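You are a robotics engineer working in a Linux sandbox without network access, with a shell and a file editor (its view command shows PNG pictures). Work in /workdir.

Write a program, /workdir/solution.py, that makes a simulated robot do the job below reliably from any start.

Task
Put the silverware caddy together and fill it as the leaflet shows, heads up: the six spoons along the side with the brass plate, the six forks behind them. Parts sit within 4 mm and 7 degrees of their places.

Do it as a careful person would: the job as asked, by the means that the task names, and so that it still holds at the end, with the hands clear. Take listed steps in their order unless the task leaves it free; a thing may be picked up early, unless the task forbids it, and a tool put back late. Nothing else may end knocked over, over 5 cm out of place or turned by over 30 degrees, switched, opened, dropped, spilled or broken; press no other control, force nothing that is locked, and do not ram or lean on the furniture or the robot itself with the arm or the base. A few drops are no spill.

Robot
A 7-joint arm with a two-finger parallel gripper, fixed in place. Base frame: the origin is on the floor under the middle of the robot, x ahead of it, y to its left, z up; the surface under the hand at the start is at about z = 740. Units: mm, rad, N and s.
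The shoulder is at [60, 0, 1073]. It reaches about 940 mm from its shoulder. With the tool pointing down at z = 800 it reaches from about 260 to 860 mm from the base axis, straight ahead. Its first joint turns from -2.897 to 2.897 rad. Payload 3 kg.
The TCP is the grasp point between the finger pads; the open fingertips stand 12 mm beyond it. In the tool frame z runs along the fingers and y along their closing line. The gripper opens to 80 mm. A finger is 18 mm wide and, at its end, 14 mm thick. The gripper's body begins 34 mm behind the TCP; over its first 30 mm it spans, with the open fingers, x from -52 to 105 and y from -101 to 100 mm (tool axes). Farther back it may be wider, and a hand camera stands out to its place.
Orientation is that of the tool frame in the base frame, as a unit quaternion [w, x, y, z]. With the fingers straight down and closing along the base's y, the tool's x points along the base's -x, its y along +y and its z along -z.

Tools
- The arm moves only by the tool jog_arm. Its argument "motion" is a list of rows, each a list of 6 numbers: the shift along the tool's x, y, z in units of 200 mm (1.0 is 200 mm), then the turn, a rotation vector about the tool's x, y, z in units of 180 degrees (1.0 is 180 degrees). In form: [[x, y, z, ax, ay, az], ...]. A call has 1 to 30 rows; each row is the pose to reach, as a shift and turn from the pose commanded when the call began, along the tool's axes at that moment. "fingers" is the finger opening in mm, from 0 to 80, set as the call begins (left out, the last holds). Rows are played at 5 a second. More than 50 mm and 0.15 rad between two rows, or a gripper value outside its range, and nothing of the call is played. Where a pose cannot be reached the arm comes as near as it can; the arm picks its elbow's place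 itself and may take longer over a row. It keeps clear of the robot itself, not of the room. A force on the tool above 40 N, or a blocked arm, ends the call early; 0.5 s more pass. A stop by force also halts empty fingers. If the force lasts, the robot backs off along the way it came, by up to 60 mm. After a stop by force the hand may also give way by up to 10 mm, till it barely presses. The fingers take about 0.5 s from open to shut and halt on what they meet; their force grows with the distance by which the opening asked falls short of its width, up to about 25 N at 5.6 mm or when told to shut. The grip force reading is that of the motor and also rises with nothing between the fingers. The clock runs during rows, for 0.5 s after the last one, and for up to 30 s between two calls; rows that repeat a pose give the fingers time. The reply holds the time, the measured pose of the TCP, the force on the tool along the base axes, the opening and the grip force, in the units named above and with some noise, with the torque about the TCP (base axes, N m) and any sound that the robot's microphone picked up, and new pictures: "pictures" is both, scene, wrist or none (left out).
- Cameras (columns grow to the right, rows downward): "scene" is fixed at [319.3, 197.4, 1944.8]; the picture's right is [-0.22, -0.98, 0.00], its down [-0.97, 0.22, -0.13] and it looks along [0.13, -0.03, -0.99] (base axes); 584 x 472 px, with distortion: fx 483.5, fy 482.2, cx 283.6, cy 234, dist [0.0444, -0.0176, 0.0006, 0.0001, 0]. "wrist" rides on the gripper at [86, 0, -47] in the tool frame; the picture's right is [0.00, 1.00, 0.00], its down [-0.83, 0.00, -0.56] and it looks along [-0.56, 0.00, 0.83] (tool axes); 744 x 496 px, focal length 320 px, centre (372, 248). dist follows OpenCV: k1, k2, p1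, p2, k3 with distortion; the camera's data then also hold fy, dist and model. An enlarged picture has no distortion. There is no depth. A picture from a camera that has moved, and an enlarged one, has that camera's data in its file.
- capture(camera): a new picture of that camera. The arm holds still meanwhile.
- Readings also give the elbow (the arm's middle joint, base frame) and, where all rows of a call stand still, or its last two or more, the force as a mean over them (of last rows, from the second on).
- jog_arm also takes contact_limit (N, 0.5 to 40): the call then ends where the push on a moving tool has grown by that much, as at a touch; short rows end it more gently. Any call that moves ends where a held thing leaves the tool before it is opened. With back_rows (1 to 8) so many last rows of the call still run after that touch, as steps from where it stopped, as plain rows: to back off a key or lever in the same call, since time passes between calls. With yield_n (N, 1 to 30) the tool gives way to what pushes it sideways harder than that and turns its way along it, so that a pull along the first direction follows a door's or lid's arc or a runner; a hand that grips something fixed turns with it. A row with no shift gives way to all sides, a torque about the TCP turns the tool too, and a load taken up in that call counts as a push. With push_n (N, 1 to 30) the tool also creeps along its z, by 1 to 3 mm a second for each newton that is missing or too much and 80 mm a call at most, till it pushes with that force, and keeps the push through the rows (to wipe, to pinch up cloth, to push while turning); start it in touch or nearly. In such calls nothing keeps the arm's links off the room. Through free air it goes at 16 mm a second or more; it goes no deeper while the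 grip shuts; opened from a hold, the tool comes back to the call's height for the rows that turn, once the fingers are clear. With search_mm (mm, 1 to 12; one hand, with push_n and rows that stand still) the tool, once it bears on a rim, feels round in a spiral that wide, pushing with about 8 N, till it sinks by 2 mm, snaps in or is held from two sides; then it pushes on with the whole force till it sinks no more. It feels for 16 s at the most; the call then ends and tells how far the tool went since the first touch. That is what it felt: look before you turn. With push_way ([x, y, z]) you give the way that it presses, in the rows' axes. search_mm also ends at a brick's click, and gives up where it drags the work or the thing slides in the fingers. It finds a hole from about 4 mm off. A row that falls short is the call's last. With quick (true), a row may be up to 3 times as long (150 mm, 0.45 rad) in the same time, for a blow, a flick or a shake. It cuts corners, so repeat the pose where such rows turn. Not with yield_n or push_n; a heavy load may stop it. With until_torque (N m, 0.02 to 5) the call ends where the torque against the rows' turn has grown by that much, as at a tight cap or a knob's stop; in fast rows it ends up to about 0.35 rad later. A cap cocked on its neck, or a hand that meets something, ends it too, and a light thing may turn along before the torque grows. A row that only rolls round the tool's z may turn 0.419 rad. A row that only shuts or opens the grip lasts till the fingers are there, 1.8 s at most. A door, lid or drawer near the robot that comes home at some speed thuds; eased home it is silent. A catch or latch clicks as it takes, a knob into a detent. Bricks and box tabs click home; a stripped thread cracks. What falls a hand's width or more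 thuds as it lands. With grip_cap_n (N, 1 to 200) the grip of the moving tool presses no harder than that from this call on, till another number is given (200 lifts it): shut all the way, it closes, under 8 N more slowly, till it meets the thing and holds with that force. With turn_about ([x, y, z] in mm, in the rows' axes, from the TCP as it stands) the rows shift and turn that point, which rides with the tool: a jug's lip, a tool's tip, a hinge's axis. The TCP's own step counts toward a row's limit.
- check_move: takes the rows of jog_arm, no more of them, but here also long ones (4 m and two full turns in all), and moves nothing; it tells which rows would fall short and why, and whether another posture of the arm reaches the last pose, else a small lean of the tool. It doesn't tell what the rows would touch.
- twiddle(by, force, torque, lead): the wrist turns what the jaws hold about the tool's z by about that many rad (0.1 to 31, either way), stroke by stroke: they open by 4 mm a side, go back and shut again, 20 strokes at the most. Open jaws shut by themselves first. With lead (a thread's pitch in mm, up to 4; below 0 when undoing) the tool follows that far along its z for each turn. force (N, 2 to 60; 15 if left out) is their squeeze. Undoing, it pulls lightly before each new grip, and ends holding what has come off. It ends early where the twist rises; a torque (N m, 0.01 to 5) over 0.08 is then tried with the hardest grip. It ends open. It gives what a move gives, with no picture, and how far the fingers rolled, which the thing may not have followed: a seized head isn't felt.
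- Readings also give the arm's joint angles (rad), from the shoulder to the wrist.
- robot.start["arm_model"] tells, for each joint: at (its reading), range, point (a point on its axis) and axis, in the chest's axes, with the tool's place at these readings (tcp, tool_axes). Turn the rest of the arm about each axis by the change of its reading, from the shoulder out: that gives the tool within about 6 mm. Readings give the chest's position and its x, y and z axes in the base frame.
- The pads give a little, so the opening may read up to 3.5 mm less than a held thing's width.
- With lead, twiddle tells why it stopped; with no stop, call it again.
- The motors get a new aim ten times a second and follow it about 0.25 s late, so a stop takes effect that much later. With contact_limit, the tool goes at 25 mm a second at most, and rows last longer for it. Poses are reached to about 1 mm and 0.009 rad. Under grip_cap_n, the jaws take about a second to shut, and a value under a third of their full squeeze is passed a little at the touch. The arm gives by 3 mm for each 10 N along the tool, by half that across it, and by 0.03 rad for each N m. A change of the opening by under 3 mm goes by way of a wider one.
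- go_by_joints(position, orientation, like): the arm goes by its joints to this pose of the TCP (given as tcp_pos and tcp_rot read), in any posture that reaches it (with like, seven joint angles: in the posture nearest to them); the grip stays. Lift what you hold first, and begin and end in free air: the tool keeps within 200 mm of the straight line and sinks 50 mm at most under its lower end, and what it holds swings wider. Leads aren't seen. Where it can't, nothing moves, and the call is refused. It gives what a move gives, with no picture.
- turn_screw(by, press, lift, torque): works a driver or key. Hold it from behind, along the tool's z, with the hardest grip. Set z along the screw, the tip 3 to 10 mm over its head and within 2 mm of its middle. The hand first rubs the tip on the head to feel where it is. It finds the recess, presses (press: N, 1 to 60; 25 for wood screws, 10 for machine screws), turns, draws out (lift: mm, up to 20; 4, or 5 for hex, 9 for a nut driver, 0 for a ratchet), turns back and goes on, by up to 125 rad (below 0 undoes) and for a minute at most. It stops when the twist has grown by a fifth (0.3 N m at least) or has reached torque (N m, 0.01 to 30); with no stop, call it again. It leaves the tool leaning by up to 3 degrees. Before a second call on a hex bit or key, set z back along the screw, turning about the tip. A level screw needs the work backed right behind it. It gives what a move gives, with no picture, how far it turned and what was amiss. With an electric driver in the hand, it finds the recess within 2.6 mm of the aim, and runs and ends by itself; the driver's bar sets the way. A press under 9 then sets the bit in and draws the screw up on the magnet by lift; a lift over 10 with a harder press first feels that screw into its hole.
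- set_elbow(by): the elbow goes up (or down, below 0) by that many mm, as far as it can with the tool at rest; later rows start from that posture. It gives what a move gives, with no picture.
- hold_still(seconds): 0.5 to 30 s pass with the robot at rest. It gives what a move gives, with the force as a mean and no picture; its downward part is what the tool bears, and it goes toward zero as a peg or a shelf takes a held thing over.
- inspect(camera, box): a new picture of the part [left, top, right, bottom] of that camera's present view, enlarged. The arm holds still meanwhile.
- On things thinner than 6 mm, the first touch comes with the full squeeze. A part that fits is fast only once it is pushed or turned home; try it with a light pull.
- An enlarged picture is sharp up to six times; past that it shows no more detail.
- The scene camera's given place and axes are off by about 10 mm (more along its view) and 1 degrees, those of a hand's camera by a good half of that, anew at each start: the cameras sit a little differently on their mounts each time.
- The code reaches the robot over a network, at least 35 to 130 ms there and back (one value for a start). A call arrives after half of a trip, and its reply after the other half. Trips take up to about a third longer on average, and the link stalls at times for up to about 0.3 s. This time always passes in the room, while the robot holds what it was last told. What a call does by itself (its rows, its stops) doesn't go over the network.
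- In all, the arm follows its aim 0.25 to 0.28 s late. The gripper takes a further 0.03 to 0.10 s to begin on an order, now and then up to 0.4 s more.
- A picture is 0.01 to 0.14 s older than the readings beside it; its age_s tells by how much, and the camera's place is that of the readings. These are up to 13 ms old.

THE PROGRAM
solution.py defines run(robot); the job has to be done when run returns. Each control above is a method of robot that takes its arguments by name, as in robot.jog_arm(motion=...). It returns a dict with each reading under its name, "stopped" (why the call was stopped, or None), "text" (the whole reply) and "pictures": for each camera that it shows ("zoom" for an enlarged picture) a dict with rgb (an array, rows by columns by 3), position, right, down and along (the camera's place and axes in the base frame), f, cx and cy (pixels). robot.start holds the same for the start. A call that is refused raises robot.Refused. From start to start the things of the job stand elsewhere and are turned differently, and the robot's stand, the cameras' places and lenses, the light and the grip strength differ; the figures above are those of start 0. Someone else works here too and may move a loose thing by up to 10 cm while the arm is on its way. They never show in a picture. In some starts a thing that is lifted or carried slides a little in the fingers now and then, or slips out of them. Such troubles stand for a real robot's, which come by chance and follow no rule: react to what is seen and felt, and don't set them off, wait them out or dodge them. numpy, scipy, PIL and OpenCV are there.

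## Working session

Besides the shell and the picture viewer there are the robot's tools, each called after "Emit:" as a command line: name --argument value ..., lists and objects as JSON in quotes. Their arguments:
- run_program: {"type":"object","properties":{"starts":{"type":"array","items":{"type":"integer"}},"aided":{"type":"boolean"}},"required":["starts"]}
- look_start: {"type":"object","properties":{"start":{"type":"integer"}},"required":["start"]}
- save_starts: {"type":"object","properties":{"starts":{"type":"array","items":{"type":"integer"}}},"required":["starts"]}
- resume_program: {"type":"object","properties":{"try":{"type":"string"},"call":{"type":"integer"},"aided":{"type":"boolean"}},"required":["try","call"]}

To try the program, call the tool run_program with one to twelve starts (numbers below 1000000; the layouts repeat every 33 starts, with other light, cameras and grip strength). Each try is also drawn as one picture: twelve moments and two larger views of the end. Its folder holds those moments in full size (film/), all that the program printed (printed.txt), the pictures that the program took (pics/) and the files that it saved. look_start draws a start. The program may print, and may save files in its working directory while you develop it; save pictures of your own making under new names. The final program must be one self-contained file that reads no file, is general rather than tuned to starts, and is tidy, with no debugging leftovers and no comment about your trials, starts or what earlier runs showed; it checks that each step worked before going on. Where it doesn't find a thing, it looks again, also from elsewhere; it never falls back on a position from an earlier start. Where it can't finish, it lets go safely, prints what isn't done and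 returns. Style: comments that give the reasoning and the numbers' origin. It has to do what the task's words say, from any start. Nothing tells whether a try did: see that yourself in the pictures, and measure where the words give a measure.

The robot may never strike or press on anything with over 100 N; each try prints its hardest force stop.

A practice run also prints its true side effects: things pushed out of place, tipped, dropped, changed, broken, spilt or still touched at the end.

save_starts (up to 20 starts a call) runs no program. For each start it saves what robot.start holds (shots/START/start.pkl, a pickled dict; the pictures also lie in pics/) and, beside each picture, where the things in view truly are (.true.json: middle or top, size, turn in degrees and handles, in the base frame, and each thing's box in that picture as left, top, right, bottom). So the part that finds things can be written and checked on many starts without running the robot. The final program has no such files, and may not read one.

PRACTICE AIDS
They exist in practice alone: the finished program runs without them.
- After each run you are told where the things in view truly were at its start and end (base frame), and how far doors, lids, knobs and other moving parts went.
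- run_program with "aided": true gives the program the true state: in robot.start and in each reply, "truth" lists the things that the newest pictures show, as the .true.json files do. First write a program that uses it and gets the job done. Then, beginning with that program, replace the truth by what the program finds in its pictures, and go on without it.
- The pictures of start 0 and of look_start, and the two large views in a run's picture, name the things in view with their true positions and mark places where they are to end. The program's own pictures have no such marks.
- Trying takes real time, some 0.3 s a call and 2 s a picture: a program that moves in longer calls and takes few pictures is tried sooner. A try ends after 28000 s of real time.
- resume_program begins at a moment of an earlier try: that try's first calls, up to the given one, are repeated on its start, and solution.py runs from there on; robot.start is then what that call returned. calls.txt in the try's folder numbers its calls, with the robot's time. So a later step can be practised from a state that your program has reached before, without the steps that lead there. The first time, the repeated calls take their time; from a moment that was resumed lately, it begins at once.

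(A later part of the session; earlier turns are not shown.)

```bash
cd /workdir; cat src/b_see.py
```

```text
# ---------------------------------------------------------------- seeing

# The hand camera in the tool frame as the robot's data give it. It really sits
# up to a centimetre and a degree from there, which calibrate() measures.
NOMINAL_MOUNT = shift(86, 0, -47) @ turn(y=-34.1) @ turn(z=90)

# Added to colour values before a logarithm, so that the grain of nearly black
# pixels does not pass for colour.
BLACK_LEVEL = 12.0


class View:
    """One picture, with the pose that the tool and the fingers had in it."""

    def __init__(self, picture, tool, opening, mount, table):
        self.rgb = np.asarray(picture["rgb"], np.float32)
        self.size = np.array(self.rgb.shape[1::-1])
        self.focal = picture["f"]
        # The given centre counts from the picture's corner, arrays from the first pixel's middle.
        self.centre = np.array([picture["cx"], picture["cy"]]) - 0.5
        self.tool, self.mount, self.table = tool, mount, table
        outline = (0, 13), (15, 13), (28, -20), (28, -40), (0, -40)
        self.fingers = Shape([Solid([(x, way * (opening / 2 + y), z) for x in (-11, 11) for y, z in outline],
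                                    spacing=50) for way in (-1, 1)])

    @property
    def camera(self):
        return self.tool @ self.mount

    def project(self, points):
        local = carry(inverse(self.camera), points)
        return local[..., :2] / np.maximum(local[..., 2:], 1e-3) * self.focal + self.centre

    def onto(self, pixels, height):
        """The points at that height which these pixels show."""
        flat = (np.asarray(pixels, float) - self.centre) / self.focal
        rays = np.concatenate([flat, np.ones_like(flat[..., :1])], -1) @ self.camera[:3, :3].T
        eye = self.camera[:3, 3]
        return eye + rays * (height - eye[2]) / np.minimum(rays[..., 2:], -1e-3)

    def shows(self, points, others=(), border=3):
        """Which points are in the picture, and behind neither a finger nor one of the others."""
        pixels = self.project(points)
        shown = ((pixels > border) & (pixels < self.size - 1 - border)).all(-1)
        eye = self.camera[:3, 3]
        for pose, shape in [(self.tool, self.fingers)] + [(other.pose, other.shape) for other in others]:
            back = inverse(pose)
            if shape.box.entry(carry(back, eye), carry(back, points[shown]), 1.5).min(initial=1) <= 0.97:
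                for solid in shape.solids:
                    shown[shown] = solid.entry(carry(back, eye), carry(back, points[shown]), 1.5) > 0.97
        return shown

    def distance(self, thing, others=()):
        """How far off a thing is, as the plain camera would have to be; inf if part of it is hidden."""
        if self.shows(thing.points, others).mean() < 0.9:
            return np.inf
        return norm(thing.middle - self.camera[:3, 3]) * 320 / self.focal

    def colours(self, pixels):
        where = np.moveaxis(pixels[..., ::-1], -1, 0)
        return np.stack([map_coordinates(self.rgb[..., c], where, order=1, mode="nearest")
                         for c in range(3)], -1)

    def tint(self, colour):
        """For each pixel, how much it has of that colour."""
        return np.log(cv2.GaussianBlur(self.rgb, (0, 0), 0.8) + BLACK_LEVEL) @ colour.astype(np.float32)

    def table_tint(self, colour):
        """The tint of the table, which is the bluest large surface in this brown room."""
        coarse = self.rgb[::8, ::8].reshape(-1, 3)
        bright = coarse[coarse[:, 2] >= np.percentile(coarse[:, 2], 80)]
        return np.log(np.median(bright, 0) + BLACK_LEVEL) @ colour


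def find_edges(view, pixels, normals, colour, reach):
    """Search along the normals for the step from a colour to its surroundings.

    Without a colour any step will do. Gives its offset in pixels and its
    contrast, as a logarithmic ratio; 0 where there is no step.
    """
    steps = np.arange(-reach - 2, reach + 2.1, 0.5)
    line = pixels[:, None] + normals[:, None] * steps[:, None]
    along = normals[:, None, ::-1] * [1, -1]
    profile = sum(view.colours(line + k * along) for k in (-1, 0, 1)) / 3
    logs = np.log(profile + BLACK_LEVEL)
    slope = norm(profile[:, 1:-5] + profile[:, 2:-4] - profile[:, 4:-2] - profile[:, 5:-1])
    contrast = logs[:, :-6] - logs[:, 6:]
    likeness = 1.0
    if colour is None:
        contrast = norm(contrast) / np.sqrt(3)
    else:
        contrast = (contrast @ np.atleast_2d(colour).T).max(-1, initial=0)
        # A neighbour's edge may be the stronger one, but it has another hue on its inner side.
        hue = logs[:, :-6] @ WOOD
        likeness = 1 / (1 + ((hue - np.median(hue[:, 0])) / 0.25) ** 2)
    # The contrast helps to choose the edge, but it peaks on the dark side of
    # it; the slope of the plain values places it without that bias.
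    chosen = (slope * np.minimum(contrast, 1.0) * likeness).argmax(1)
    near = abs(np.arange(slope.shape[1]) - chosen[:, None]) <= 2
    best = np.clip((slope * near).argmax(1), 1, slope.shape[1] - 2)
    rows = np.arange(len(pixels))
    before, peak, after = (slope[rows, best + k] for k in (-1, 0, 1))
    between = np.clip((before - after) / np.minimum(before - 2 * peak + after, -1e-6), -1, 1) / 4
    return steps[3:-3][best] + between, contrast[rows, best] * (peak >= np.maximum(before, after))


def contour(view, solid, pose):
    """Points and tangents, in the base frame, of a solid's outline in this view."""
    sight = carry(inverse(pose), view.camera[:3, 3]) - solid.points
    on_outline = (sight * solid.first).sum(1) * (sight * solid.second).sum(1) < 0
    return carry(pose, solid.points[on_outline]), solid.tangents[on_outline] @ pose[:3, :3].T


def edge_normals(view, points, tangents):
    """Pixels of points on an edge, and the edge's normal in the picture there."""
    pixels = view.project(points)
    along = view.project(points + 0.1 * tangents) - pixels
    return pixels, along[:, ::-1] * [1, -1] / np.maximum(norm(along), 1e-9)[:, None]


def measure_edges(view, thing, others, reach, close=False):
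    """Compare the edges that a thing should show with the picture.

    For each point of its coloured outline and of its rims: the point, how its
    pixel moves along the edge's normal per mm, the offset in pixels of the
    edge that was found, and whether one was found at all. From close by, paint
    pales toward its outline but steel is clear, so any step on any lump counts.
    """
    back, eye = inverse(thing.pose), view.camera[:3, 3]
    coloured = [solid for solid in thing.shape.solids if close or solid.colour is not None]
    groups = []
    for solid in coloured:
        points, tangents = contour(view, solid, thing.pose)
        keep = view.shows(points, others)
        for other in thing.shape.solids:
            # A lump of the same colour spoils the outline even from behind.
            if other is not solid:
                alike = other.colour is solid.colour
                entry = other.entry(carry(back, eye), carry(back, points), -0.5 if not alike else 0.3 if close else 1.0)
                keep &= entry > (1e9 if alike else 0.97)
        groups.append((points[keep], tangents[keep], solid))
    # Rims repeat, so they may only take part once the outline has the thing nearly in place.
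    if len(thing.shape.rims) and reach <= 4 and carry(back, eye)[2] > thing.shape.high[2]:
        points = carry(thing.pose, thing.shape.rims[:, 0])
        keep = view.shows(points, others)
        groups.append((points[keep], thing.shape.rims[keep, 1] @ thing.pose[:3, :3].T, None))

    found = [(np.zeros((0, 3)), np.zeros((0, 3)), np.zeros(0), np.zeros(0, bool))]
    for points, tangents, solid in groups:
        if not len(points):
            continue
        pixels, normals = edge_normals(view, points, tangents)
        if solid is None:
            offsets, contrast = find_edges(view, pixels, normals, None, min(reach, 2.5))
        else:
            inward = carry(thing.pose, solid.corners.mean(0)) - points
            inward -= tangents * (inward * tangents).sum(1)[:, None]
            normals *= -np.sign(((view.project(points + 0.01 * inward) - pixels) * normals).sum(1))[:, None]
            offsets, contrast = find_edges(view, pixels, normals, None if close else solid.colour, reach)
        rate = np.stack([((view.project(points + 0.01 * axis) - pixels) * normals).sum(1)
                         for axis in np.eye(3)], 1) / 0.01
        # 0.1 is a step of a tenth in brightness or colour, well over the grain.
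        found.append((points, rate, offsets, contrast > 0.1))
    return [np.concatenate(column) for column in zip(*found)]


# How far a fit may move a thing: mm along and degrees about the axes of a frame.
FLAT = (30, 30, 0, 0, 0, 15)


def fit(views, thing, freedom=FLAT, frame=None, others=(), reaches=(10, 6, 3, 2), mount_freedom=None, close=False):
    """Move a thing until its edges lie on those in the pictures.

    Gives the share of its visible edges that then match, and their number.
    The thing turns about its middle unless a frame is given. With
    mount_freedom the camera's place on the hand is fitted along with it.
    """
    frame = shift(*thing.middle) if frame is None else frame
    spread = np.concatenate([freedom, np.zeros(6) if mount_freedom is None else mount_freedom]).astype(float)
    free = spread > 0
    moved = np.zeros(12)
    others = [other for other in others if other is not thing and norm(other.middle - thing.middle) < 400]
    for reach in reaches:
        rows, offsets = [], []
        for view in views:
            points, rate, offset, found = measure_edges(view, thing, others, reach, close)
            parts = []
            for sign, axes in ((1, frame), (-1, view.camera)):
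                local, push = carry(inverse(axes), points[found]), sign * rate[found] @ axes[:3, :3]
                parts += [push, np.radians(np.cross(local, push))]
            rows.append(np.hstack(parts)[:, free])
            offsets.append(offset[found])
        rows, offsets = np.vstack(rows), np.concatenate(offsets)
        step = np.zeros(12)
        # Least squares with Cauchy weights that narrow, so that edges of other things drop out.
        for scale in np.geomspace(reach, max(reach / 5, 0.4), 8):
            weight = 1 / (1 + ((offsets - rows @ step[free]) / scale) ** 2)
            normal = rows.T @ (rows * weight[:, None]) + np.diag(spread[free] ** -2)
            step[free] = np.linalg.solve(normal, rows.T @ (offsets * weight) - moved[free] / spread[free] ** 2)
        moved += step
        thing.pose = frame @ twist(step[:6]) @ inverse(frame) @ thing.pose
        for view in views:
            view.mount = view.mount @ twist(step[6:])
    return agreement(views, thing, others, close)


def agreement(views, thing, others=(), close=False):
    """Share of a thing's visible edge points with an edge within 1.5 pixels, and their number."""
    hits = []
    for view in views:
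        _, _, offsets, found = measure_edges(view, thing, others, 2.5, close)
        hits.append(found & (abs(offsets) < 1.5))
    hits = np.concatenate(hits)
    return (hits.mean() if len(hits) else 0.0), len(hits)


def find_bars(view, colour, height, length, width, least):
    """Places and headings of flat bars of a colour, clearest first.

    The picture is laid out on the level of the bars. A bar has to stand out
    from a strip on each of its four sides by the given least contrast, which
    keeps shadows, the floor and the table's edge from passing for one.
    """
    cell = width / 7 if width < 50 else 5.0
    count = int(900 / cell)
    origin = view.onto(view.centre - [0, 70], height)
    axis = (np.arange(count) - count / 2) * cell
    grid = origin + np.stack(np.broadcast_arrays(axis[None], axis[:, None], 0), -1)
    pixels = view.project(grid).astype(np.float32)
    flat = cv2.remap(view.tint(colour), pixels[..., 0], pixels[..., 1], cv2.INTER_LINEAR)
    known = view.shows(grid.reshape(-1, 3)).reshape(count, count).astype(np.float32)
    long, wide, strip = round(length / cell) | 1, round(width / cell) | 1, 3

    def mean(values, weights, size):
        share = cv2.blur(weights, size)
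        return np.where(share > 0.3, cv2.blur(values, size) / np.maximum(share, 0.3), np.nan)

    def step(strips, extent, way, axis):
        inner, outer = (np.roll(strips, way * ((extent + k * strip) // 2), axis) for k in (-1, 1))
        return inner - outer

    best = np.zeros((count, count), np.float32)
    best_heading = np.zeros_like(best)
    for angle in np.arange(0, 180, min(4, 45 * width / length)):
        matrix = cv2.getRotationMatrix2D((count / 2, count / 2), angle, 1)
        layers = [cv2.warpAffine(image, matrix, (count, count)) for image in (flat * known, known)]
        lengthwise, crosswise = mean(*layers, (long, strip)), mean(*layers, (strip, wide))
        sides = np.minimum(*(step(lengthwise, wide, way, 0) for way in (-1, 1)))
        # A tip that is out of sight counts for the least contrast.
        tips = sum(np.nan_to_num(step(crosswise, long, way, 1), nan=least) for way in (-1, 1))
        score = np.nan_to_num((2 * sides + tips) / 4 * (sides > least / 2))
        score = cv2.warpAffine(score, matrix, (count, count), flags=cv2.WARP_INVERSE_MAP | cv2.INTER_LINEAR)
        best_heading[score > best] = angle
        best = np.maximum(best, score)

    bars = []
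    while best.max() > least and len(bars) < 14:
        cell_at = np.unravel_index(best.argmax(), best.shape)
        pose = shift(*grid[cell_at]) @ turn(z=best_heading[cell_at])
        bars.append(pose)
        local = abs(carry(inverse(pose), grid))
        best[(local[..., 0] < length) & (local[..., 1] < width * 0.9)] = 0
    return bars


def best_fit(views, kind, poses, freedom=FLAT, others=(), reaches=(8, 5, 3, 2), enough=0.85):
    """Fit a part from each first guess in turn; the best result and its agreement."""
    best, best_share = None, -1.0
    for pose in poses:
        thing = Thing(kind, pose)
        share, count = fit(views, thing, freedom, others=others, reaches=reaches)
        share *= count >= 25
        if share > best_share:
            best, best_share = thing, share
        if share >= enough:
            break
    return best, best_share


def distinct(scored):
    """From pairs of agreement and thing, the things, best first and none twice."""
    things = []
    for _, thing in sorted(scored, key=lambda pair: -pair[0]):
        if not any(thing.overlaps(other) for other in things):
            things.append(thing)
    return things


def find_long_part(view, kind, others=(), doubt=0):
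    """Bases or rails lying at a height known to within the doubt, best match first.

    The long sides of a bar are easy to match, but its short ones are easily
    taken for a neighbour's. So it is slid along its length until the holes
    match too.
    """
    shape = SHAPES[kind]
    length, width, height = shape.high - shape.low
    colour = shape.solids[0].colour
    found = []
    for bar in find_bars(view, colour, view.table + height, length, width, 0.25)[:3]:
        guesses = []
        for rise in np.arange(-doubt, doubt + 1, 6):
            thing = Thing(kind, bar @ shift(z=rise - shape.high[2]))
            fit([view], thing, (0, 30, 0, 0, 0, 15), thing.pose, others, reaches=(12, 6))
            guesses += [thing.pose @ shift(x) for x in np.arange(-36, 37, 3)]
        guesses.sort(key=lambda pose: -agreement([view], Thing(kind, pose), others)[0])
        freedom = (5, 5, 8, 1, 1, 2) if doubt else FLAT
        thing, share = best_fit([view], kind, guesses[:3], freedom, others, reaches=(4, 3, 2))
        if share > 0.7:
            thing.distance = view.distance(thing, others)
            found.append((share, thing))
            if kind == "base":
                break
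    return distinct(found)


def find_ends(view, others=()):
    """Ends that stand in a holder or lie on the table.

    From straight above an end is a thin strip that gives its place only roughly.
    """
    green = (view.tint(GREEN) > view.table_tint(GREEN) + 0.13).astype(np.uint8)
    green = cv2.morphologyEx(green, cv2.MORPH_OPEN, np.ones((3, 3)))
    for other in others:
        if other.kind == "end":
            green[cv2.dilate(silhouette(view, other.pose), np.ones((7, 7))) > 0] = 0
    # Seen from above, the pegs cut the strip in three.
    _, labels, stats, centres = cv2.connectedComponentsWithStats(
        cv2.morphologyEx(green, cv2.MORPH_CLOSE, np.ones((11, 11))))
    centroid = np.array([0, 0, 36.0])       # of the end's green face
    found = []
    for blob in np.flatnonzero(stats[:, cv2.CC_STAT_AREA] > 300)[1:]:
        mask = labels == blob

        def overlap(pose):
            drawn = silhouette(view, pose) > 0
            return np.count_nonzero(mask & drawn) / np.count_nonzero(mask | drawn)

        standing = shift(*view.onto(centres[blob], view.table + HOLDER_HEIGHT + centroid[2]))
        lying = shift(*view.onto(centres[blob], view.table + 6))
        guesses = ([standing @ turn(z=a) @ shift(*-centroid) for a in range(0, 180, 10)]
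                   + [lying @ turn(z=a) @ turn(x=90) @ shift(*-centroid) for a in range(0, 360, 15)])
        guesses.sort(key=overlap, reverse=True)
        if overlap(guesses[0]) < 0.35:
            continue
        thing, share = best_fit([view], "end", guesses[:5], others=others, reaches=(14, 10, 6, 4, 3, 2), enough=0.8)
        thing.scores = np.array([share, overlap(guesses[0]), overlap(thing.pose)])  #DBG
        if share > 0.7 and overlap(thing.pose) > 0.6:
            thing.distance = view.distance(thing, others)
        else:
            thing.pose = guesses[0]
        found.append((share, thing))
    return distinct(found)


def silhouette(view, pose):
    """The pixels that the green body of an end at this pose covers."""
    drawn = np.zeros(view.rgb.shape[:2], np.uint8)
    for solid in END.solids:
        if solid.colour is not None:
            pixels = np.clip(view.project(carry(pose, solid.corners)), -5000, 5000)
            cv2.fillConvexPoly(drawn, cv2.convexHull(pixels.round().astype(np.int32)), 1)
    return drawn


def lying_pose(point, angle):
    """Cutlery lying hollow side up, with its handle's end at the point and its head toward the angle."""
    return shift(*point) @ turn(z=angle - 90) @ turn(x=-90)


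def find_cutlery(view, others=()):
    """Forks and spoons lying on the table."""
    found = []
    for bar in find_bars(view, RED, view.table + HANDLE_RADIUS, HANDLE_LENGTH, 2 * HANDLE_RADIUS, 0.35):
        way = heading(bar[:3, 0])
        thing = Thing("fork", lying_pose(carry(bar, [-HANDLE_LENGTH / 2, 0, 0]), way))
        share, count = fit([view], thing, frame=shift(*bar[:3, 3]), others=others, reaches=(6, 4, 3, 2))
        if share < 0.7 or count < 60:
            continue
        # A handle looks alike from both ends; the steel tells where the head is, and of what kind.
        about = shift(*carry(thing.pose, [0, 0, HANDLE_LENGTH / 2]))
        poses = thing.pose, about @ turn(z=180) @ inverse(about) @ thing.pose
        thing = max((Thing(kind, pose) for kind in CUTLERY for pose in poses),
                    key=lambda piece: steel_edges(view, piece, others))
        thing.distance = view.distance(thing, others)
        found.append(thing)
    return found


def steel_edges(view, piece, others):
    """How clearly the picture shows the sides of this piece's ferrule, neck and head, each from 0 to 1, summed.

    The head counts only up to its widest part, since tines blur into the table.
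    """
    points, tangents = map(np.vstack, zip(*(contour(view, solid, piece.pose) for solid in piece.shape.solids[1:])))
    keep = view.shows(points, others) & (abs(tangents @ piece.pose[:3, 2]) > 0.6)
    offsets, contrast = find_edges(view, *edge_normals(view, points, tangents), None, 2.5)
    clear, along = np.minimum(contrast / 0.3, 1) * (abs(offsets) < 1.8), carry(inverse(piece.pose), points)[:, 2]
    stretches = [keep & (low < along) & (along < high) for low, high in ((94, 108), (108, 129), (133, 160))]
    # A hidden stretch counts for something between bare table and steel.
    return sum(clear[stretch].mean() if stretch.sum() > 3 else 0.25 for stretch in stretches)


def shows_handle(view, seat, others):
    """Whether a handle sticks out of the rail over this seat; None if the picture cannot tell."""
    sight = carry(inverse(seat), view.camera[:3, 3]) - [0, 0, 86]
    points = carry(seat, [HANDLE_RADIUS * direction(heading(sight)) + z * UP for z in range(80, 92, 2)])
    others = [other for other in others if norm(other.pose[:3, 3] - seat[:3, 3]) > 5]
    # From nearly straight above, the ferrule covers the paint.
    if angle_between(sight, UP) < 25 or not view.shows(points, others).all():
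        return None
    # The paint gives 0.45 to 1, wood and slate at most 0.15.
    return bool(np.median(np.log(view.colours(view.project(points)) + BLACK_LEVEL) @ CRIMSON) > 0.3)


def identify(views, piece, others):
    """The true kind of a piece that stands in the caddy, and how far it is turned from the pose given."""
    # It may lean by 3 degrees about the point midway between socket and rail.
    pivot, handle = piece.pose @ shift(z=45), Thing("handle", piece.pose)
    fit(views, handle, (1.5, 1.5, 0, 2, 2, 0), pivot, others, (6, 4, 3, 2), close=True)

    def likelihood(option):
        guess = Thing(option[0], handle.pose @ turn(z=option[1]))
        fit(views, guess, (0.3, 0.3, 0, 0.7, 0.7, 5), pivot, others, (4, 3, 2), close=True)
        share, _ = agreement(views, Thing(guess.kind + " head", guess.pose), others, close=True)
        scores[option] = round(float(share), 2)  #DBG
        # A wrong head matches some 0.3 worse; a near tie goes to what was expected.
        return share + 0.1 * (option == (piece.kind, 0))

    scores = {}  #DBG
    best = max(itertools.product(CUTLERY, range(-180, 180, 20)), key=likelihood)
    print("identify", piece.kind, best, scores[piece.kind, 0], sorted([(s, o) for o, s in scores.items() if o[0] != best[0] or abs(wrap(o[1] - best[1])) > 30])[-1], scores[best])  #DBG
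    return best
```

```bash
cd /workdir; cat src/c_arm.py src/d_job.py
```

```text
# ---------------------------------------------------------------- the arm

def tool_pose(point, yaw, lean=0.0):
    """The fingers down at the point, the camera looking toward the yaw.

    With a lean the fingertips point that way too, by so many degrees.
    """
    return shift(*point) @ turn(z=yaw) @ turn(y=180 - lean)


def yaw_of(pose):
    return heading(pose[:3, 1]) - 90


def is_level(pose):
    """Whether the fingers point more sideways than down."""
    return pose[2, 2] > -0.6


def raised(pose, height):
    return shift(z=height) @ pose


def askew(pose, angle):
    """The pose turned on the spot about the vertical."""
    return placed_at(turn(z=angle) @ pose, pose[:3, 3])


def between(start, goal, stride):
    """Poses along the straight way to the goal, within a row's 50 mm and 0.15 rad."""
    way, spin = goal[:3, 3] - start[:3, 3], rotation_vector(inverse(start) @ goal)
    count = int(max(norm(way) / stride, norm(spin) / min(8.0, stride))) + 1
    return [shift(*way * part) @ start @ turn(*spin * part) for part in np.arange(1, count + 1) / count]


class Arm:
    """Moves the tool to poses in the base frame.

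    Rows count from the pose last commanded, which the robot does not report,
    so it is kept here as the aim.
    """

    # From the robot's arm model: the wrist's centre lies 207 mm behind the TCP
    # and 88 mm off the tool's axis, on the side that the last joint turns it to.
    WRIST_BEHIND, WRIST_ASIDE, LAST_JOINT = 207.0, 88.0, (-117.0, 207.0)
    # Shoulder to elbow, elbow to wrist, and the angle by which that line leaves the forearm's own axis.
    UPPER_ARM, FOREARM, FOREARM_CRANK = 326.6, 392.8, 12.1
    # The hand's turn from the line out from the shoulder. Past the last joint's
    # end the elbow swings aside, which gives some 20 degrees more.
    SWIVEL = (-112.0, 230.0)

    def __init__(self, robot):
        self.robot = robot
        self.reading = robot.start
        self.aim = self.pose
        self.shoulder = np.add(robot.start["chest position"], robot.start["arm_model"]["point"][1])

    @property
    def pose(self):
        w, x, y, z = self.reading["tcp_rot"]
        pose = shift(*self.reading["tcp_pos"])
        pose[:3, :3] = Rotation.from_quat([x, y, z, w]).as_matrix()
        return pose

    @property
    def opening(self):
        return self.reading["width"]

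    def bearing(self, point):
        return heading(point - self.shoulder)

    def radius(self, point):
        return norm((point - self.shoulder)[:2])

    def around(self, bearing, radius, height):
        return np.append((self.shoulder + radius * direction(bearing))[:2], height)

    def swivel(self, pose):
        """The hand's turn from the line out from the shoulder, cut where the last joint cannot go."""
        middle = 0 if is_level(pose) else np.mean(self.SWIVEL)
        return wrap(yaw_of(pose) - self.bearing(pose[:3, 3]) - middle) + middle

    def offline(self, pose):
        """How far to the side the axis of a level hand passes the shoulder."""
        return abs(carry(inverse(pose), self.shoulder)[1])

    def wrist(self, pose):
        """In the tool's frame: the side on which the wrist's centre lies, and the line from there to the shoulder."""
        shoulder = carry(inverse(pose), self.shoulder)
        side, middle = heading(shoulder), np.mean(self.SWIVEL)
        if not is_level(pose):
            side = np.clip(wrap(side - middle) + middle, *self.LAST_JOINT)
        return side, shoulder - self.WRIST_ASIDE * direction(side) + self.WRIST_BEHIND * UP

    def slack(self, pose):
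        """How much farther than this pose the arm could stretch."""
        return self.UPPER_ARM + self.FOREARM - norm(self.wrist(pose)[1])

    def swing(self, pose):
        """How many degrees the elbow has to swing aside for this pose; the straighter the arm, the more."""
        side, line = self.wrist(pose)
        cosine = (self.FOREARM ** 2 + line @ line - self.UPPER_ARM ** 2) / (2 * self.FOREARM * norm(line))
        cone = np.arccos(min(cosine, 1)) + np.radians(self.FOREARM_CRANK)
        return np.degrees(np.arcsin(min(abs(line @ direction(side + 90)) / norm(line) / np.sin(cone), 1)))

    def spans(self, pose, slack):
        """Whether the arm is long enough for the pose; past 40 degrees of swing, rows run other joints to their ends."""
        return self.slack(pose) > slack and self.swing(pose) < 40

    def reaches(self, pose, slack=10.0):
        if is_level(pose):
            # Joint 5 ends 16 degrees short of a half turn, so no posture
            # serves if the hand's axis passes within 110 mm of the shoulder.
            return self.spans(pose, slack) and self.offline(pose) > 200
        # Leaning outward by over 22 degrees, the wrist comes straight unless the arm is stretched out.
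        straight = pose[:3, 2] @ direction(self.bearing(pose[:3, 3])) > np.sin(np.radians(22)) and self.slack(pose) > 50
        return (self.spans(pose, slack) and self.radius(pose[:3, 3]) > 240 and not straight
                and self.SWIVEL[0] < self.swivel(pose) < self.SWIVEL[1])

    def sweep(self, start, goal, stride=45.0):
        """Poses round the shoulder to the goal, the hand turning the way its last joint allows."""
        if is_level(start) != is_level(goal):
            # The wrist only comes level while the fingers point across the arm.
            across = np.clip(self.swivel(start if is_level(start) else goal), -90, 90)
            point = (start[:3, 3] + goal[:3, 3]) / 2
            halfway = tool_pose(point, self.bearing(point) + across, -45)
            return self.arc(start, halfway, stride) + self.arc(halfway, goal, stride)
        return self.arc(start, goal, stride)

    def arc(self, start, goal, stride):
        def polar(pose):
            point = pose[:3, 3]
            return np.array([self.bearing(point), self.radius(point), point[2], self.swivel(pose)])

        first, change = polar(start), polar(goal) - polar(start)
        change[0] = wrap(change[0])
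        tilts = [turn(z=-yaw_of(pose)) @ placed_at(pose, np.zeros(3)) for pose in (start, goal)]
        tilting = rotation_vector(inverse(tilts[0]) @ tilts[1])
        length = norm([np.radians(change[0]) * max(first[1], first[1] + change[1]), *change[1:3]])
        count = int(max(length / stride, (abs(change[0] + change[3]) + norm(tilting)) / 8)) + 1
        poses = []
        for part in np.arange(1, count + 1) / count:
            bearing, radius, height, swivel = first + change * part
            poses.append(shift(*self.around(bearing, radius, height)) @ turn(z=bearing + swivel)
                         @ tilts[0] @ turn(*tilting * part))
        return poses

    def play(self, poses, picture=False, **options):
        """Go through the poses; gives why the robot stopped early, or None."""
        for first in range(0, len(poses), 30):
            chunk = poses[first:first + 30]
            steps = [inverse(self.aim) @ pose for pose in chunk]
            rows = [[*map(float, step[:3, 3] / 200), *map(float, rotation_vector(step) / 180)] for step in steps]
            if picture and first + 30 >= len(poses):
                options["pictures"] = "wrist"
            self.reading = self.robot.jog_arm(motion=rows, **options)
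            if self.reading["stopped"]:
                self.aim = self.pose
                return self.reading["stopped"]
            self.aim = chunk[-1]
        return None

    def follow(self, poses, **options):
        """Go through the poses, where nothing should be in the way."""
        stopped = self.play(poses, **options)
        if stopped:
            raise Trouble(f"the move was {stopped.split(';')[0]}")
        miss = inverse(self.aim) @ self.pose
        # The arm lags a fast move by up to 3 mm; much more means that it could not follow.
        if norm(miss[:3, 3]) > 15 or norm(rotation_vector(miss)) > 4:
            self.aim = self.pose
            raise Trouble("the arm fell short of its aim")
        # A stop leaves the aim known only roughly, and the miss tells by how
        # much. But each move also lands some 0.5 mm off at random, so only
        # half of the miss is believed at a time.
        self.aim = self.aim @ twist(np.append(miss[:3, 3], rotation_vector(miss)) / 2)

    def raise_elbow(self):
        """Bring the elbow back up if it has swung aside; rows leave it wherever it has got to."""
        wrist = carry(self.aim, [0, 0, -self.WRIST_BEHIND])
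        if abs((self.reading["elbow"] - self.shoulder) @ direction(self.bearing(wrist) + 90)) > 70:
            self.reading = self.robot.set_elbow(by=200.0)

    def twisted(self):
        """Rows let the third joint drift by some 30 degrees with each part, and past 60 the arm turns over."""
        return abs(np.degrees(self.reading["joint angles"][2])) > 30

    def untwist(self, goal):
        """Go by the joints to a pose high in free air, with the elbow up and the whole arm in one plane."""
        like = np.radians([self.bearing(goal[:3, 3]), -25, 0, 135, 0, 70, 0])
        x, y, z, w = Rotation.from_matrix(goal[:3, :3]).as_quat().tolist()
        self.reading = self.robot.go_by_joints(position=goal[:3, 3].tolist(), orientation=[w, x, y, z],
                                               like=like.tolist())
        self.aim = self.pose

    def move(self, goal, stride=40.0, **options):
        self.follow(between(self.aim, goal, stride), **options)

    def touch(self, goal, force=3.0, stride=2.0):
        """Creep toward the goal; gives whether something was met on the way.

        A stop takes effect 0.25 s late and the arm yields 0.3 mm to the
        newton, so 2 mm a row adds some 8 N to the force asked for.
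        """
        stopped = self.play(between(self.aim, goal, stride), contact_limit=force)
        if stopped and "left the tool" in stopped:
            raise Trouble("the part slipped out of the fingers")
        return bool(stopped)

    def feel_for_hole(self):
        """Let the robot press the held part on a rim and feel round until it sinks."""
        self.play([self.aim] * 5, push_n=8.0, search_mm=4.0, push_way=[float(part) for part in -self.aim[2, :3]])
        self.aim = self.pose

    def settle(self, goal, tolerance=0.5, point=(0, 0, 0)):
        """Go to the goal over again until a point that rides on the tool is where the goal has it."""
        for _ in range(5):
            self.move(goal, stride=8.0)
            miss = carry(goal, point) - carry(self.pose, point)
            if norm(miss[:2]) < tolerance and abs(miss[2]) < 2 * tolerance:
                break

    def fingers(self, opening):
        """Open or shut the fingers and wait for them; gives the opening then read."""
        self.follow([self.aim] * 3, fingers=float(opening))
        return self.opening


# ---------------------------------------------------------------- knowing where things are

FIRST_TABLE_HEIGHT = 740.0      # as the robot's data give it; felt exactly later


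class Bench:
    """The arm, its camera, and what is known of the things on the table."""

    def __init__(self, robot):
        self.arm = Arm(robot)
        self.mount = NOMINAL_MOUNT
        self.table = FIRST_TABLE_HEIGHT
        self.base = None
        self.loose = []         # things lying about
        self.holders = []
        self.vacated = []       # poses of a lying piece on table that has been cleared
        self.staged = None      # a piece that stands in the caddy on its way to its place
        self.fitted = []        # the places of the caddy that have their part
        self.held = None        # the part in the hand, with its pose in the tool frame

    # ------------------------------------------------------------ things

    def caddy(self):
        """The base and what has been put on it."""
        if self.base is None:
            return []
        seats = [(place[0], seat_of(place)) for place in self.fitted] + [self.staged] * bool(self.staged)
        return [self.base] + [Thing(kind, self.base.pose @ seat) for kind, seat in seats]

    def things(self):
        return self.caddy() + self.loose + self.holders

    def obstacles(self, but=None):
        return np.vstack([np.zeros((0, 3))] + [thing.points for thing in self.things() if thing is not but])

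    # ------------------------------------------------------------ travelling

    def travel(self, goal, opening=None, **options):
        """Go up, across and down to the goal, no higher than it takes to pass 20 mm clear of everything."""
        arm = self.arm
        boxes = hand_boxes(arm.opening if opening is None else opening)
        if self.held:
            lumps = [carry(self.held.pose, solid.corners) for solid in self.held.shape.solids]
            boxes = np.concatenate([boxes, [(lump.min(0), lump.max(0)) for lump in lumps]])
        points = self.obstacles()
        start = arm.aim
        for height in np.arange(0, 300, 15) + max(start[2, 3], goal[2, 3]):
            first, last = (self.within_reach(raised(pose, height - pose[2, 3])) for pose in (start, goal))
            if min(gap(boxes, pose, points) for pose in [first] + arm.sweep(first, last, 20.0)) > 20:
                break
        else:
            raise Trouble("there is no clear way for the hand")
        # The arm cuts corners unless a row is repeated there.
        poses = between(start, first, 40) + [first] if height > start[2, 3] + 1 else []
        poses += [self.within_reach(pose) for pose in arm.sweep(first, last, 38.0)]
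        if norm(last[:3, 3] - goal[:3, 3]) > 1:
            poses += [last] + between(last, goal, 40)
        if opening is not None:
            options["fingers"] = float(opening)
        arm.follow(poses + [goal] * 2, **options)

    def rest(self):
        """Draw the hand back and put the arm in its plain posture.

        Going by the joints it may sink 50 mm and tilt, so it starts 200 mm over the tallest piece.
        """
        arm = self.arm
        bearing = arm.bearing(self.base.middle if self.base else arm.aim[:3, 3])
        home = tool_pose(arm.around(bearing, 400, self.table + 410), bearing)
        try:
            self.travel(home)
        except Trouble:
            # A twisted arm may fall short, which does no harm once it is up.
            if arm.pose[2, 3] < home[2, 3] - 40:
                raise
        arm.untwist(home)

    def within_reach(self, pose):
        """The pose, drawn toward the shoulder as far as the arm's length demands."""
        inward = shift(*-2 * direction(self.arm.bearing(pose[:3, 3])))
        while not self.arm.spans(pose, 9) and self.arm.radius(pose[:3, 3]) > 300:
            pose = inward @ pose
        return pose

    # ------------------------------------------------------------ looking

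    def last_view(self):
        """The picture that came with the last move."""
        return View(self.arm.reading["pictures"]["wrist"], self.arm.pose, self.arm.opening, self.mount, self.table)

    def look(self):
        self.arm.follow([self.arm.aim], picture=True)
        return self.last_view()

    def look_at(self, point, height=240.0, yaw=None, slant=14.0, lean=-8.0):
        """A picture of the point from that height over it, the line of sight so far off the vertical.

        The fingers hide what lies more than 49 degrees off the tool's axis
        and the picture ends at -4, so slant less lean should be near 22.
        """
        yaw = self.arm.bearing(point) if yaw is None else yaw
        eye = point + height * (UP - np.tan(np.radians(slant)) * direction(yaw))
        pose = self.within_reach(tool_pose(eye, yaw, lean) @ shift(*-self.mount[:3, 3]))
        close = 260 - self.arm.radius(pose[:3, 3])
        pose = shift(*max(close, 0) * direction(self.arm.bearing(point))) @ pose
        pose = raised(pose, self.headroom(pose))
        self.travel(self.within_reach(pose), opening=None if self.held else 80, picture=True)
        return self.last_view()

    def headroom(self, pose):
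        """How far the open hand has to be raised from this pose to be well clear."""
        boxes, points = hand_boxes(80), self.obstacles()
        return next((rise for rise in range(0, 200, 10) if gap(boxes, raised(pose, rise), points) > 25), 200)

    def take_in(self, view):
        """Bring the loose things up to date from a picture; gives those that it shows whole."""
        caddy = self.caddy()
        ends = find_ends(view, caddy) if self.missing("end") else []
        tall = caddy + ends
        rails = find_long_part(view, "rail", tall) if self.missing("rail") else []
        found = [thing for thing in ends + rails + find_cutlery(view, tall)
                 if not any(thing.overlaps(part) for part in caddy[1:])]
        kept = []
        for old in self.loose:
            twins = [new for new in found if new.overlaps(old)]
            others = [thing for thing in tall if not thing.overlaps(old)]
            in_sight = view.distance(old, others) < np.inf
            gone = in_sight and agreement([view], old, others)[0] < 0.4
            # A measure from nearer stands for as long as it matches the picture.
            if not gone and all(new.distance > 1.3 * old.distance for new in twins):
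                found = [new for new in found if new not in twins]
                kept.append(old)
        self.loose = kept + found
        return [thing for thing in found if thing.distance < np.inf]

    def missing(self, kind):
        """How many parts of a kind the caddy still lacks."""
        return sum(place[0] == kind and place not in self.fitted for place in PLACES)

    def find_again(self, thing):
        """Measure a loose thing afresh; it may have been moved by up to 10 cm."""
        def alike(other):
            return other.kind == thing.kind or {other.kind, thing.kind} == set(CUTLERY)

        for farther in (0, 0, 100, 0):
            point, yaw = thing.middle, self.arm.bearing(thing.middle)
            thing.distance = np.inf
            if thing.kind == "end" and thing.pose[2, 2] > 0.5:
                # A standing end is seen best from its flat side.
                yaw += wrap(heading(thing.pose[:3, 1]) - yaw, 180)
                view = self.look_at(point, 200.0 + farther, yaw, 36, 12)
            else:
                view = self.look_at(point, (340.0 if thing.kind == "rail" else 230.0) + farther, yaw, 20, -3)
            whole = self.take_in(view)
            near = [other for other in self.loose if alike(other) and norm(other.middle - point) < 130]
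            if near:
                thing = min(near, key=lambda other: norm(other.middle - point))
                if thing in whole and norm(thing.middle - point) < 40:
                    return thing
        self.loose = [other for other in self.loose if other is not thing]
        raise Trouble(f"the {thing.kind} is not where it was")

    def search(self, kind):
        """The loose things of a kind; if none is known, the table round the base is looked over until one is."""
        def known():
            return [thing for thing in self.loose if thing.kind == kind]

        bearing, radius = self.arm.bearing(self.base.middle), self.arm.radius(self.base.middle)
        spots = [self.arm.around(bearing + turned, radius + farther, self.table) for turned, farther in
                 ((0, -140), (30, -40), (-30, -40), (48, 60), (-48, 60), (15, 80), (-15, 80), (35, -200), (-35, -200))]
        while spots and not known():
            self.take_in(self.look_at(spots.pop(0), 340.0))
        if not known() and kind in CUTLERY:
            for piece in [thing for thing in self.loose if thing.kind in CUTLERY]:
                self.take_in(self.look_at(piece.middle, 200.0))
        if not known():
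            raise Trouble(f"no loose {kind} is to be seen")
        return known()

    def take_stock(self, holes):
        """See which of these holes have a piece in them, from one side after another until all are known."""
        unseen = list(holes)
        for turned in (0, 35, -35, 70, -70):
            if not unseen:
                break
            point = np.mean([carry(self.base.pose @ seat_of(hole), [0, 0, HANDLE_LENGTH]) for hole in unseen], 0)
            view = self.look_at(point, 210.0, self.arm.bearing(point) + turned, 36, 10)
            for hole in list(unseen):
                filled = shows_handle(view, self.base.pose @ seat_of(hole), self.caddy())
                print("stock", hole, turned, filled)  #DBG
                if filled is not None:
                    unseen.remove(hole)
                if filled is False and hole in self.fitted:
                    self.fitted.remove(hole)
                if filled and hole not in self.fitted:
                    self.staged = hole[0], seat_of(hole)

    # ------------------------------------------------------------ the base and the camera

    def find_base(self):
        """Sweep the camera round from where the hand starts until the whole base is in a picture."""
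        start = self.arm.bearing(self.arm.pose[:3, 3])
        for radius in (600, 480, 720):
            for turned in (0, 30, -30, 60, -60):
                view = self.look_at(self.arm.around(start + turned, radius, self.table), 390.0, slant=16)
                for base in find_long_part(view, "base", doubt=12):
                    if view.shows(base.points).mean() > 0.9 and agreement([view], base)[0] > 0.8:
                        point = np.append(base.pose[:2, 3], self.table + BASE_HEIGHT)
                        return Thing("base", shift(*point) @ turn(z=heading(base.pose[:3, 0])))
        raise Trouble("the base is not to be seen")

    def calibrate(self):
        """Find the base, its brass side, the table's height and the camera's true place on the hand."""
        self.base = self.find_base()
        point = self.base.pose[:3, 3]
        yaw = self.arm.bearing(point) + wrap(heading(self.base.pose[:3, 1]) - self.arm.bearing(point), 180)
        # Turning, leaning and shifting the hand aside between the pictures
        # sets an error of the camera's place apart from one of the base's.
        left, right = np.clip([yaw + 75, yaw - 75], *self.arm.bearing(point) + np.array([-100, 100]))
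        sights = [(-130, 270, left, 22, 0), (0, 260, yaw, 10, -14), (130, 270, right, 22, 0),
                  (-110, 250, yaw, 20, -4), (90, 230, yaw, 40, 12)]
        views = [self.look_at(point + aside * direction(way + 90), height, way, slant, lean)
                 for aside, height, way, slant, lean in sights]
        bases = find_long_part(views[1], "base", doubt=18)
        if not bases:
            raise Trouble("the base is not where it was")
        point = np.append(bases[0].pose[:2, 3], point[2])
        base = Thing("base", shift(*point) @ turn(z=heading(bases[0].pose[:3, 0])))
        views[1].mount = inverse(views[1].tool) @ base.pose @ inverse(bases[0].pose) @ views[1].camera
        for view in views:
            view.mount = views[1].mount
        share, _ = fit(views, base, (20, 20, 0, 0, 0, 3), reaches=(14, 10, 8, 6, 4, 3, 2, 2),
                       mount_freedom=(10, 10, 10, 1, 1, 1))
        least = min(agreement([view], base)[0] for view in views)
        print("calib", round(share, 2), round(least, 2), base.pose[:3, 3], heading(base.pose[:3, 0]))  #DBG
        if share < 0.75 or least < 0.55:
            raise Trouble("the pictures of the base do not agree")
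        self.base, self.mount = base, views[0].mount
        self.turn_to_brass(views[-1])
        self.feel_table()

    def check_base(self):
        """Follow the base if it has been moved."""
        def measure(pose):
            base = Thing("base", pose)
            parts = [Thing(part.kind, pose @ inverse(self.base.pose) @ part.pose) for part in self.caddy()[1:]]
            return fit([view], base, others=parts, reaches=(6, 4, 3, 2))[0], base

        view = self.look_at(self.base.middle, 320.0, None, 18, -4)
        share, base = measure(self.base.pose)
        print("base", share, base.middle - self.base.middle)  #DBG
        if share < 0.6:
            for found in find_long_part(view, "base"):
                # Of its two ways round, the nearer one keeps the brass on its side.
                share, base = measure(found.pose @ turn(z=180 * (found.pose[:3, 0] @ self.base.pose[:3, 0] < 0)))
        # One picture is good to about 1 mm, the five of the calibration to less.
        if share >= 0.6 and norm(base.points - self.base.points).max() > 2:
            self.base = base

    def turn_to_brass(self, view):
        """Turn the base's frame so that the brass plate is on its side of -y."""
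        def brass(view):
            facing = self.base.pose @ turn(z=180 * (carry(inverse(self.base.pose), view.camera[:3, 3])[1] > 0))
            patches = [[(side * x, -62, z) for x in stretch for side in (-1, 1) for z in (-16, -13, -10)]
                       for stretch in (range(4, 44, 4), range(64, 104, 4))]
            yellow = np.median(np.log(view.colours(view.project(carry(facing, patches))) + BLACK_LEVEL) @ WOOD, 1)
            print("brass", yellow)  #DBG
            # The plate is 100 mm long; the slate beside it gives the colour to compare with.
            return facing if yellow[0] - yellow[1] > 0.25 else None

        point, yaw = self.base.pose[:3, 3], yaw_of(view.tool)
        pose = brass(view)
        for turned in (180, 0, 180):
            if pose is None:
                swivel = np.clip(wrap(yaw + turned - self.arm.bearing(point) - 45) + 45, -95, 185)
                pose = brass(self.look_at(point, 190.0, self.arm.bearing(point) + swivel, 38, 0))
        if pose is None:
            raise Trouble("the brass plate is not to be seen")
        self.base.pose = pose

    def feel_table(self):
        """Touch the middle of the base; pictures alone give heights only to a few mm."""
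        above = tool_pose(self.base.pose[:3, 3] + (FINGERTIP + 7) * UP, self.arm.bearing(self.base.middle))
        self.travel(raised(above, 20), opening=3)
        self.arm.move(above)
        if not self.arm.touch(raised(above, -14), stride=1.0):
            raise Trouble("the base was not felt where it was seen")
        error = self.arm.pose[2, 3] - FINGERTIP - self.base.pose[2, 3]
        print("table", error)  #DBG
        self.arm.move(raised(above, 30))
        self.table += error
        self.base.pose = raised(self.base.pose, error)
        self.mount = shift(z=-error) @ self.mount
```

```bash
cd /workdir; cat src/e_hands.py
```

```text
# ---------------------------------------------------------------- handling

EMPTY = 1.2     # fingers that read less hold nothing; the thinnest grip, on a fork's head, reads 3


def low_grip(x, yaw, lean=0.0):
    """The tool's pose for a part lying along x on a table at z = 0.

    With their lowest corner 2.5 mm over the table, the fingers still have half their pads on the part.
    """
    angle = np.radians(lean)
    return tool_pose([x, 0, 2.5 + FINGERTIP * np.cos(angle) + 9 * abs(np.sin(angle))], yaw, lean)


class Hands(Bench):
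    """Taking, carrying and letting go, the same for every kind of part."""

    def __init__(self, robot):
        super().__init__(robot)
        self.taken = None       # the held part as it was before it was lifted
        self.gripped = None     # its pose in the tool frame as the fingers shut

    def room(self, poses, opening, but=None, slack=10.0):
        """The hand's least distance from other things at these poses; -inf if one is out of reach."""
        if not all(self.arm.reaches(pose, slack) for pose in poses):
            return -np.inf
        boxes, points = hand_boxes(opening), self.obstacles(but)
        return min(gap(boxes, pose, points) for pose in poses)

    def grasp(self, thing, grip, opening, width, skew=0.0):
        """Take a thing of that width; the grip is the tool's pose in the thing's frame once the fingers are shut."""
        arm = self.arm
        goal = askew(thing.pose @ grip, skew)
        over = thing.points[:, 2].max() + FINGERTIP + 6 - goal[2, 3]
        self.travel(raised(goal, over + 20), opening, picture=thing in self.loose)
        if thing in self.loose and not self.still_there(thing):
            # A fresh measure tells whether it was moved or only hard to make out.
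            again = self.find_again(thing)
            if norm(again.middle - thing.middle) > 2.5 or angle_between(again.pose[:3, 0], thing.pose[:3, 0]) % 177 > 3:
                raise Trouble(f"the {thing.kind} has been moved")
            thing = again
            self.travel(raised(goal, over + 20), opening)
        arm.settle(raised(goal, over), 0.7)
        if arm.touch(goal, stride=3.0):
            if arm.pose[2, 3] > goal[2, 3] + 2:
                raise Trouble(f"the fingers met something on their way round the {thing.kind}")
            # Fingertips that bear on the table jam as they shut.
            arm.move(raised(arm.pose, 1.5))
        read = arm.fingers(0)
        print("grasp", thing.kind, read, carry(inverse(arm.pose), goal[:3, 3]))  #DBG
        # The pads give, so the opening reads up to 3.5 mm too little.
        if not width - 4.5 < read < width + 2.5:
            raise Trouble(f"the fingers shut to {read:.0f} mm, not on a {thing.kind}")
        # The pads centre the thing and turn it square to them.
        x, _, z = carry(inverse(arm.pose), goal[:3, 3])
        self.taken, self.gripped = thing, shift(x, 0, z) @ inverse(grip)
        self.held = Thing(thing.kind, self.gripped)
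        self.loose = [other for other in self.loose if other is not thing]

    def still_there(self, thing):
        """Whether the picture just taken shows the thing where it was measured."""
        seen = Thing(thing.kind, thing.pose)
        share, _ = fit([self.last_view()], seen, (1.5, 1.5, 0, 0, 0, 0.5), others=self.caddy(),
                       reaches=(6, 4, 3, 2), close=thing.kind in CUTLERY)
        print("last look", thing.kind, share, seen.middle - thing.middle)  #DBG
        return share > (0.6 if thing.kind in CUTLERY else 0.75) and norm(seen.middle - thing.middle) < 3

    def release(self, back=30.0, wider=8.0):
        """Open the fingers a little and draw them back."""
        self.held = None
        self.arm.fingers(min(self.arm.opening + wider, 80))
        self.arm.move(self.within_reach(self.arm.aim @ shift(z=-back)), stride=15.0)

    def set_down(self, pose):
        """Carry the held part to this pose on the table and leave it there."""
        self.travel(raised(pose @ inverse(self.held.pose), 30))
        return self.let_down(pose)

    def let_down(self, pose):
        """Lower the held part to this pose and let go."""
        self.arm.touch(raised(pose @ inverse(self.held.pose), -0.5), stride=3.0)
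        self.loose.append(Thing(self.held.kind, pose))
        self.release()
        return self.loose[-1]

    def measure_held(self):
        """Correct, from the picture just taken, where the held part sits in the hand.

        Between the pads it can slide, and swing about their closing line.
        Their give and a head's curve allow a little of the rest.
        """
        view, kind, caddy = self.last_view(), self.held.kind, self.caddy()
        unmoved = Thing(kind, view.tool @ self.gripped)

        def attempt(slide, swing, reaches):
            thing = Thing(kind, shift(z=-slide) @ view.tool @ turn(y=swing) @ self.gripped)
            fit([view], thing, (2, 0.6, 4, 2, 4, 0.5), view.tool, caddy, reaches, close=True)
            # Edges that run along the pads match whatever the slide, so the others get half the say.
            _, rate, offsets, found = measure_edges(view, thing, caddy, 2.5, close=True)
            hits, telling = found & (abs(offsets) < 1.5), 1 - (rate @ view.tool[:3, 1] / norm(rate)) ** 2
            share = (hits.mean() + hits @ telling / telling.sum()) / 2 if len(hits) > 20 else 0.0
            # Among many tries one may match by chance, so a far one has to match better.
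            return share - norm(thing.points - unmoved.points).mean() / 200, thing

        tries = [attempt(0, 0, reaches) for reaches in ((4, 3, 2), (12, 8, 5, 3, 2))]
        # A part in its expected place scores 0.7 to 0.95; below that the search is widened.
        for enough, slides, swings in ((0.72, (-8, -4, 4, 8, 12, 16, 20), [0]),
                                       (0.66, range(0, 31, 6), [-30, -21, -12, -5, 5, 12, 21, 30])):
            if max(share for share, _ in tries) < enough:
                tries += [attempt(slide, swing, (8, 5, 3, 2)) for slide in slides for swing in swings]
        share, thing = max(tries, key=lambda pair: pair[0])
        change = inverse(view.tool) @ thing.pose @ inverse(self.gripped)
        print("held", kind, len(tries), share, change[:3, 3], rotation_vector(change), carry(change, self.gripped[:3, 3]) - self.gripped[:3, 3])  #DBG
        if share < 0.5:
            return
        if kind not in CUTLERY:
            # Flat pads on flat faces leave no other freedom, and the grip
            # itself is better known than this measure's 3 mm or 2 degrees.
            motion = np.append(change[:3, 3], rotation_vector(change)) * [1, 0, 1, 0, 1, 0]
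            change = twist(motion * (abs(motion) > [2.5, 0, 2.5, 0, 1.5, 0]).any())
        self.held.pose = change @ self.gripped

    def insert(self, seat, depth, short=lambda: -5.0, aside=(0, 0, 0)):
        """Carry the held part over its seat on the base and lower it by the depth of its joint, less so many mm.

        It is measured on the way, so far aside that no hole's rim is taken for its outline.
        """
        def seated():
            return self.base.pose @ seat @ inverse(self.held.pose)

        for _ in range(3):
            self.travel(shift(*aside) @ raised(seated(), depth + 22), picture=True)
            self.measure_held()
            self.arm.move(raised(seated(), depth + 18), stride=20.0)
            if self.press_home(seated(), depth, short()):
                return
            self.arm.move(raised(self.arm.aim, seated()[2, 3] + depth + 22 - self.arm.aim[2, 3]), stride=10.0)
        raise Trouble(f"the {self.held.kind} does not go into its seat")

    def press_home(self, goal, depth, short):
        """Lower the tool to the goal, feeling for the way in if the part lands on a rim; gives whether it got there."""
        def home():
            # Farther aside than the search goes, the part has slid off the rim's outer edge instead.
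            miss = arm.pose[:3, 3] - goal[:3, 3]
            return miss[2] < (max(short + 2.5, 7) if short > 0 else 2.5) and norm(miss[:2]) < 9

        arm = self.arm
        # A tenon has only 0.5 mm of play, and feeling round for it tends to
        # twist the end in the fingers; so it is first tried 1 mm to each side.
        nudges = [(0, 0), (1, 0), (-1, 0), (0, 1), (0, -1)] if self.held.kind == "end" else [(0, 0)]
        for x, y in nudges:
            aim = shift(*self.base.pose[:3, :3] @ [x, y, 0]) @ goal
            arm.settle(raised(aim, depth + 4), 0.6, self.held.pose[:3, 3])
            # 7 N slides a part down a chamfer and does not yet drag the base.
            arm.touch(raised(aim, short), 7.0, 2.0 if depth < 20 else 3.0)
            print("stop", self.held.kind, short, arm.pose[:3, 3] - goal[:3, 3], arm.reading["torque"])  #DBG
            if home():
                break
        else:
            arm.feel_for_hole()
            print("search", arm.pose[:3, 3] - goal[:3, 3])  #DBG
        if arm.opening < EMPTY:
            raise Trouble(f"the {self.held.kind} slipped out of the fingers")
        return home()
```

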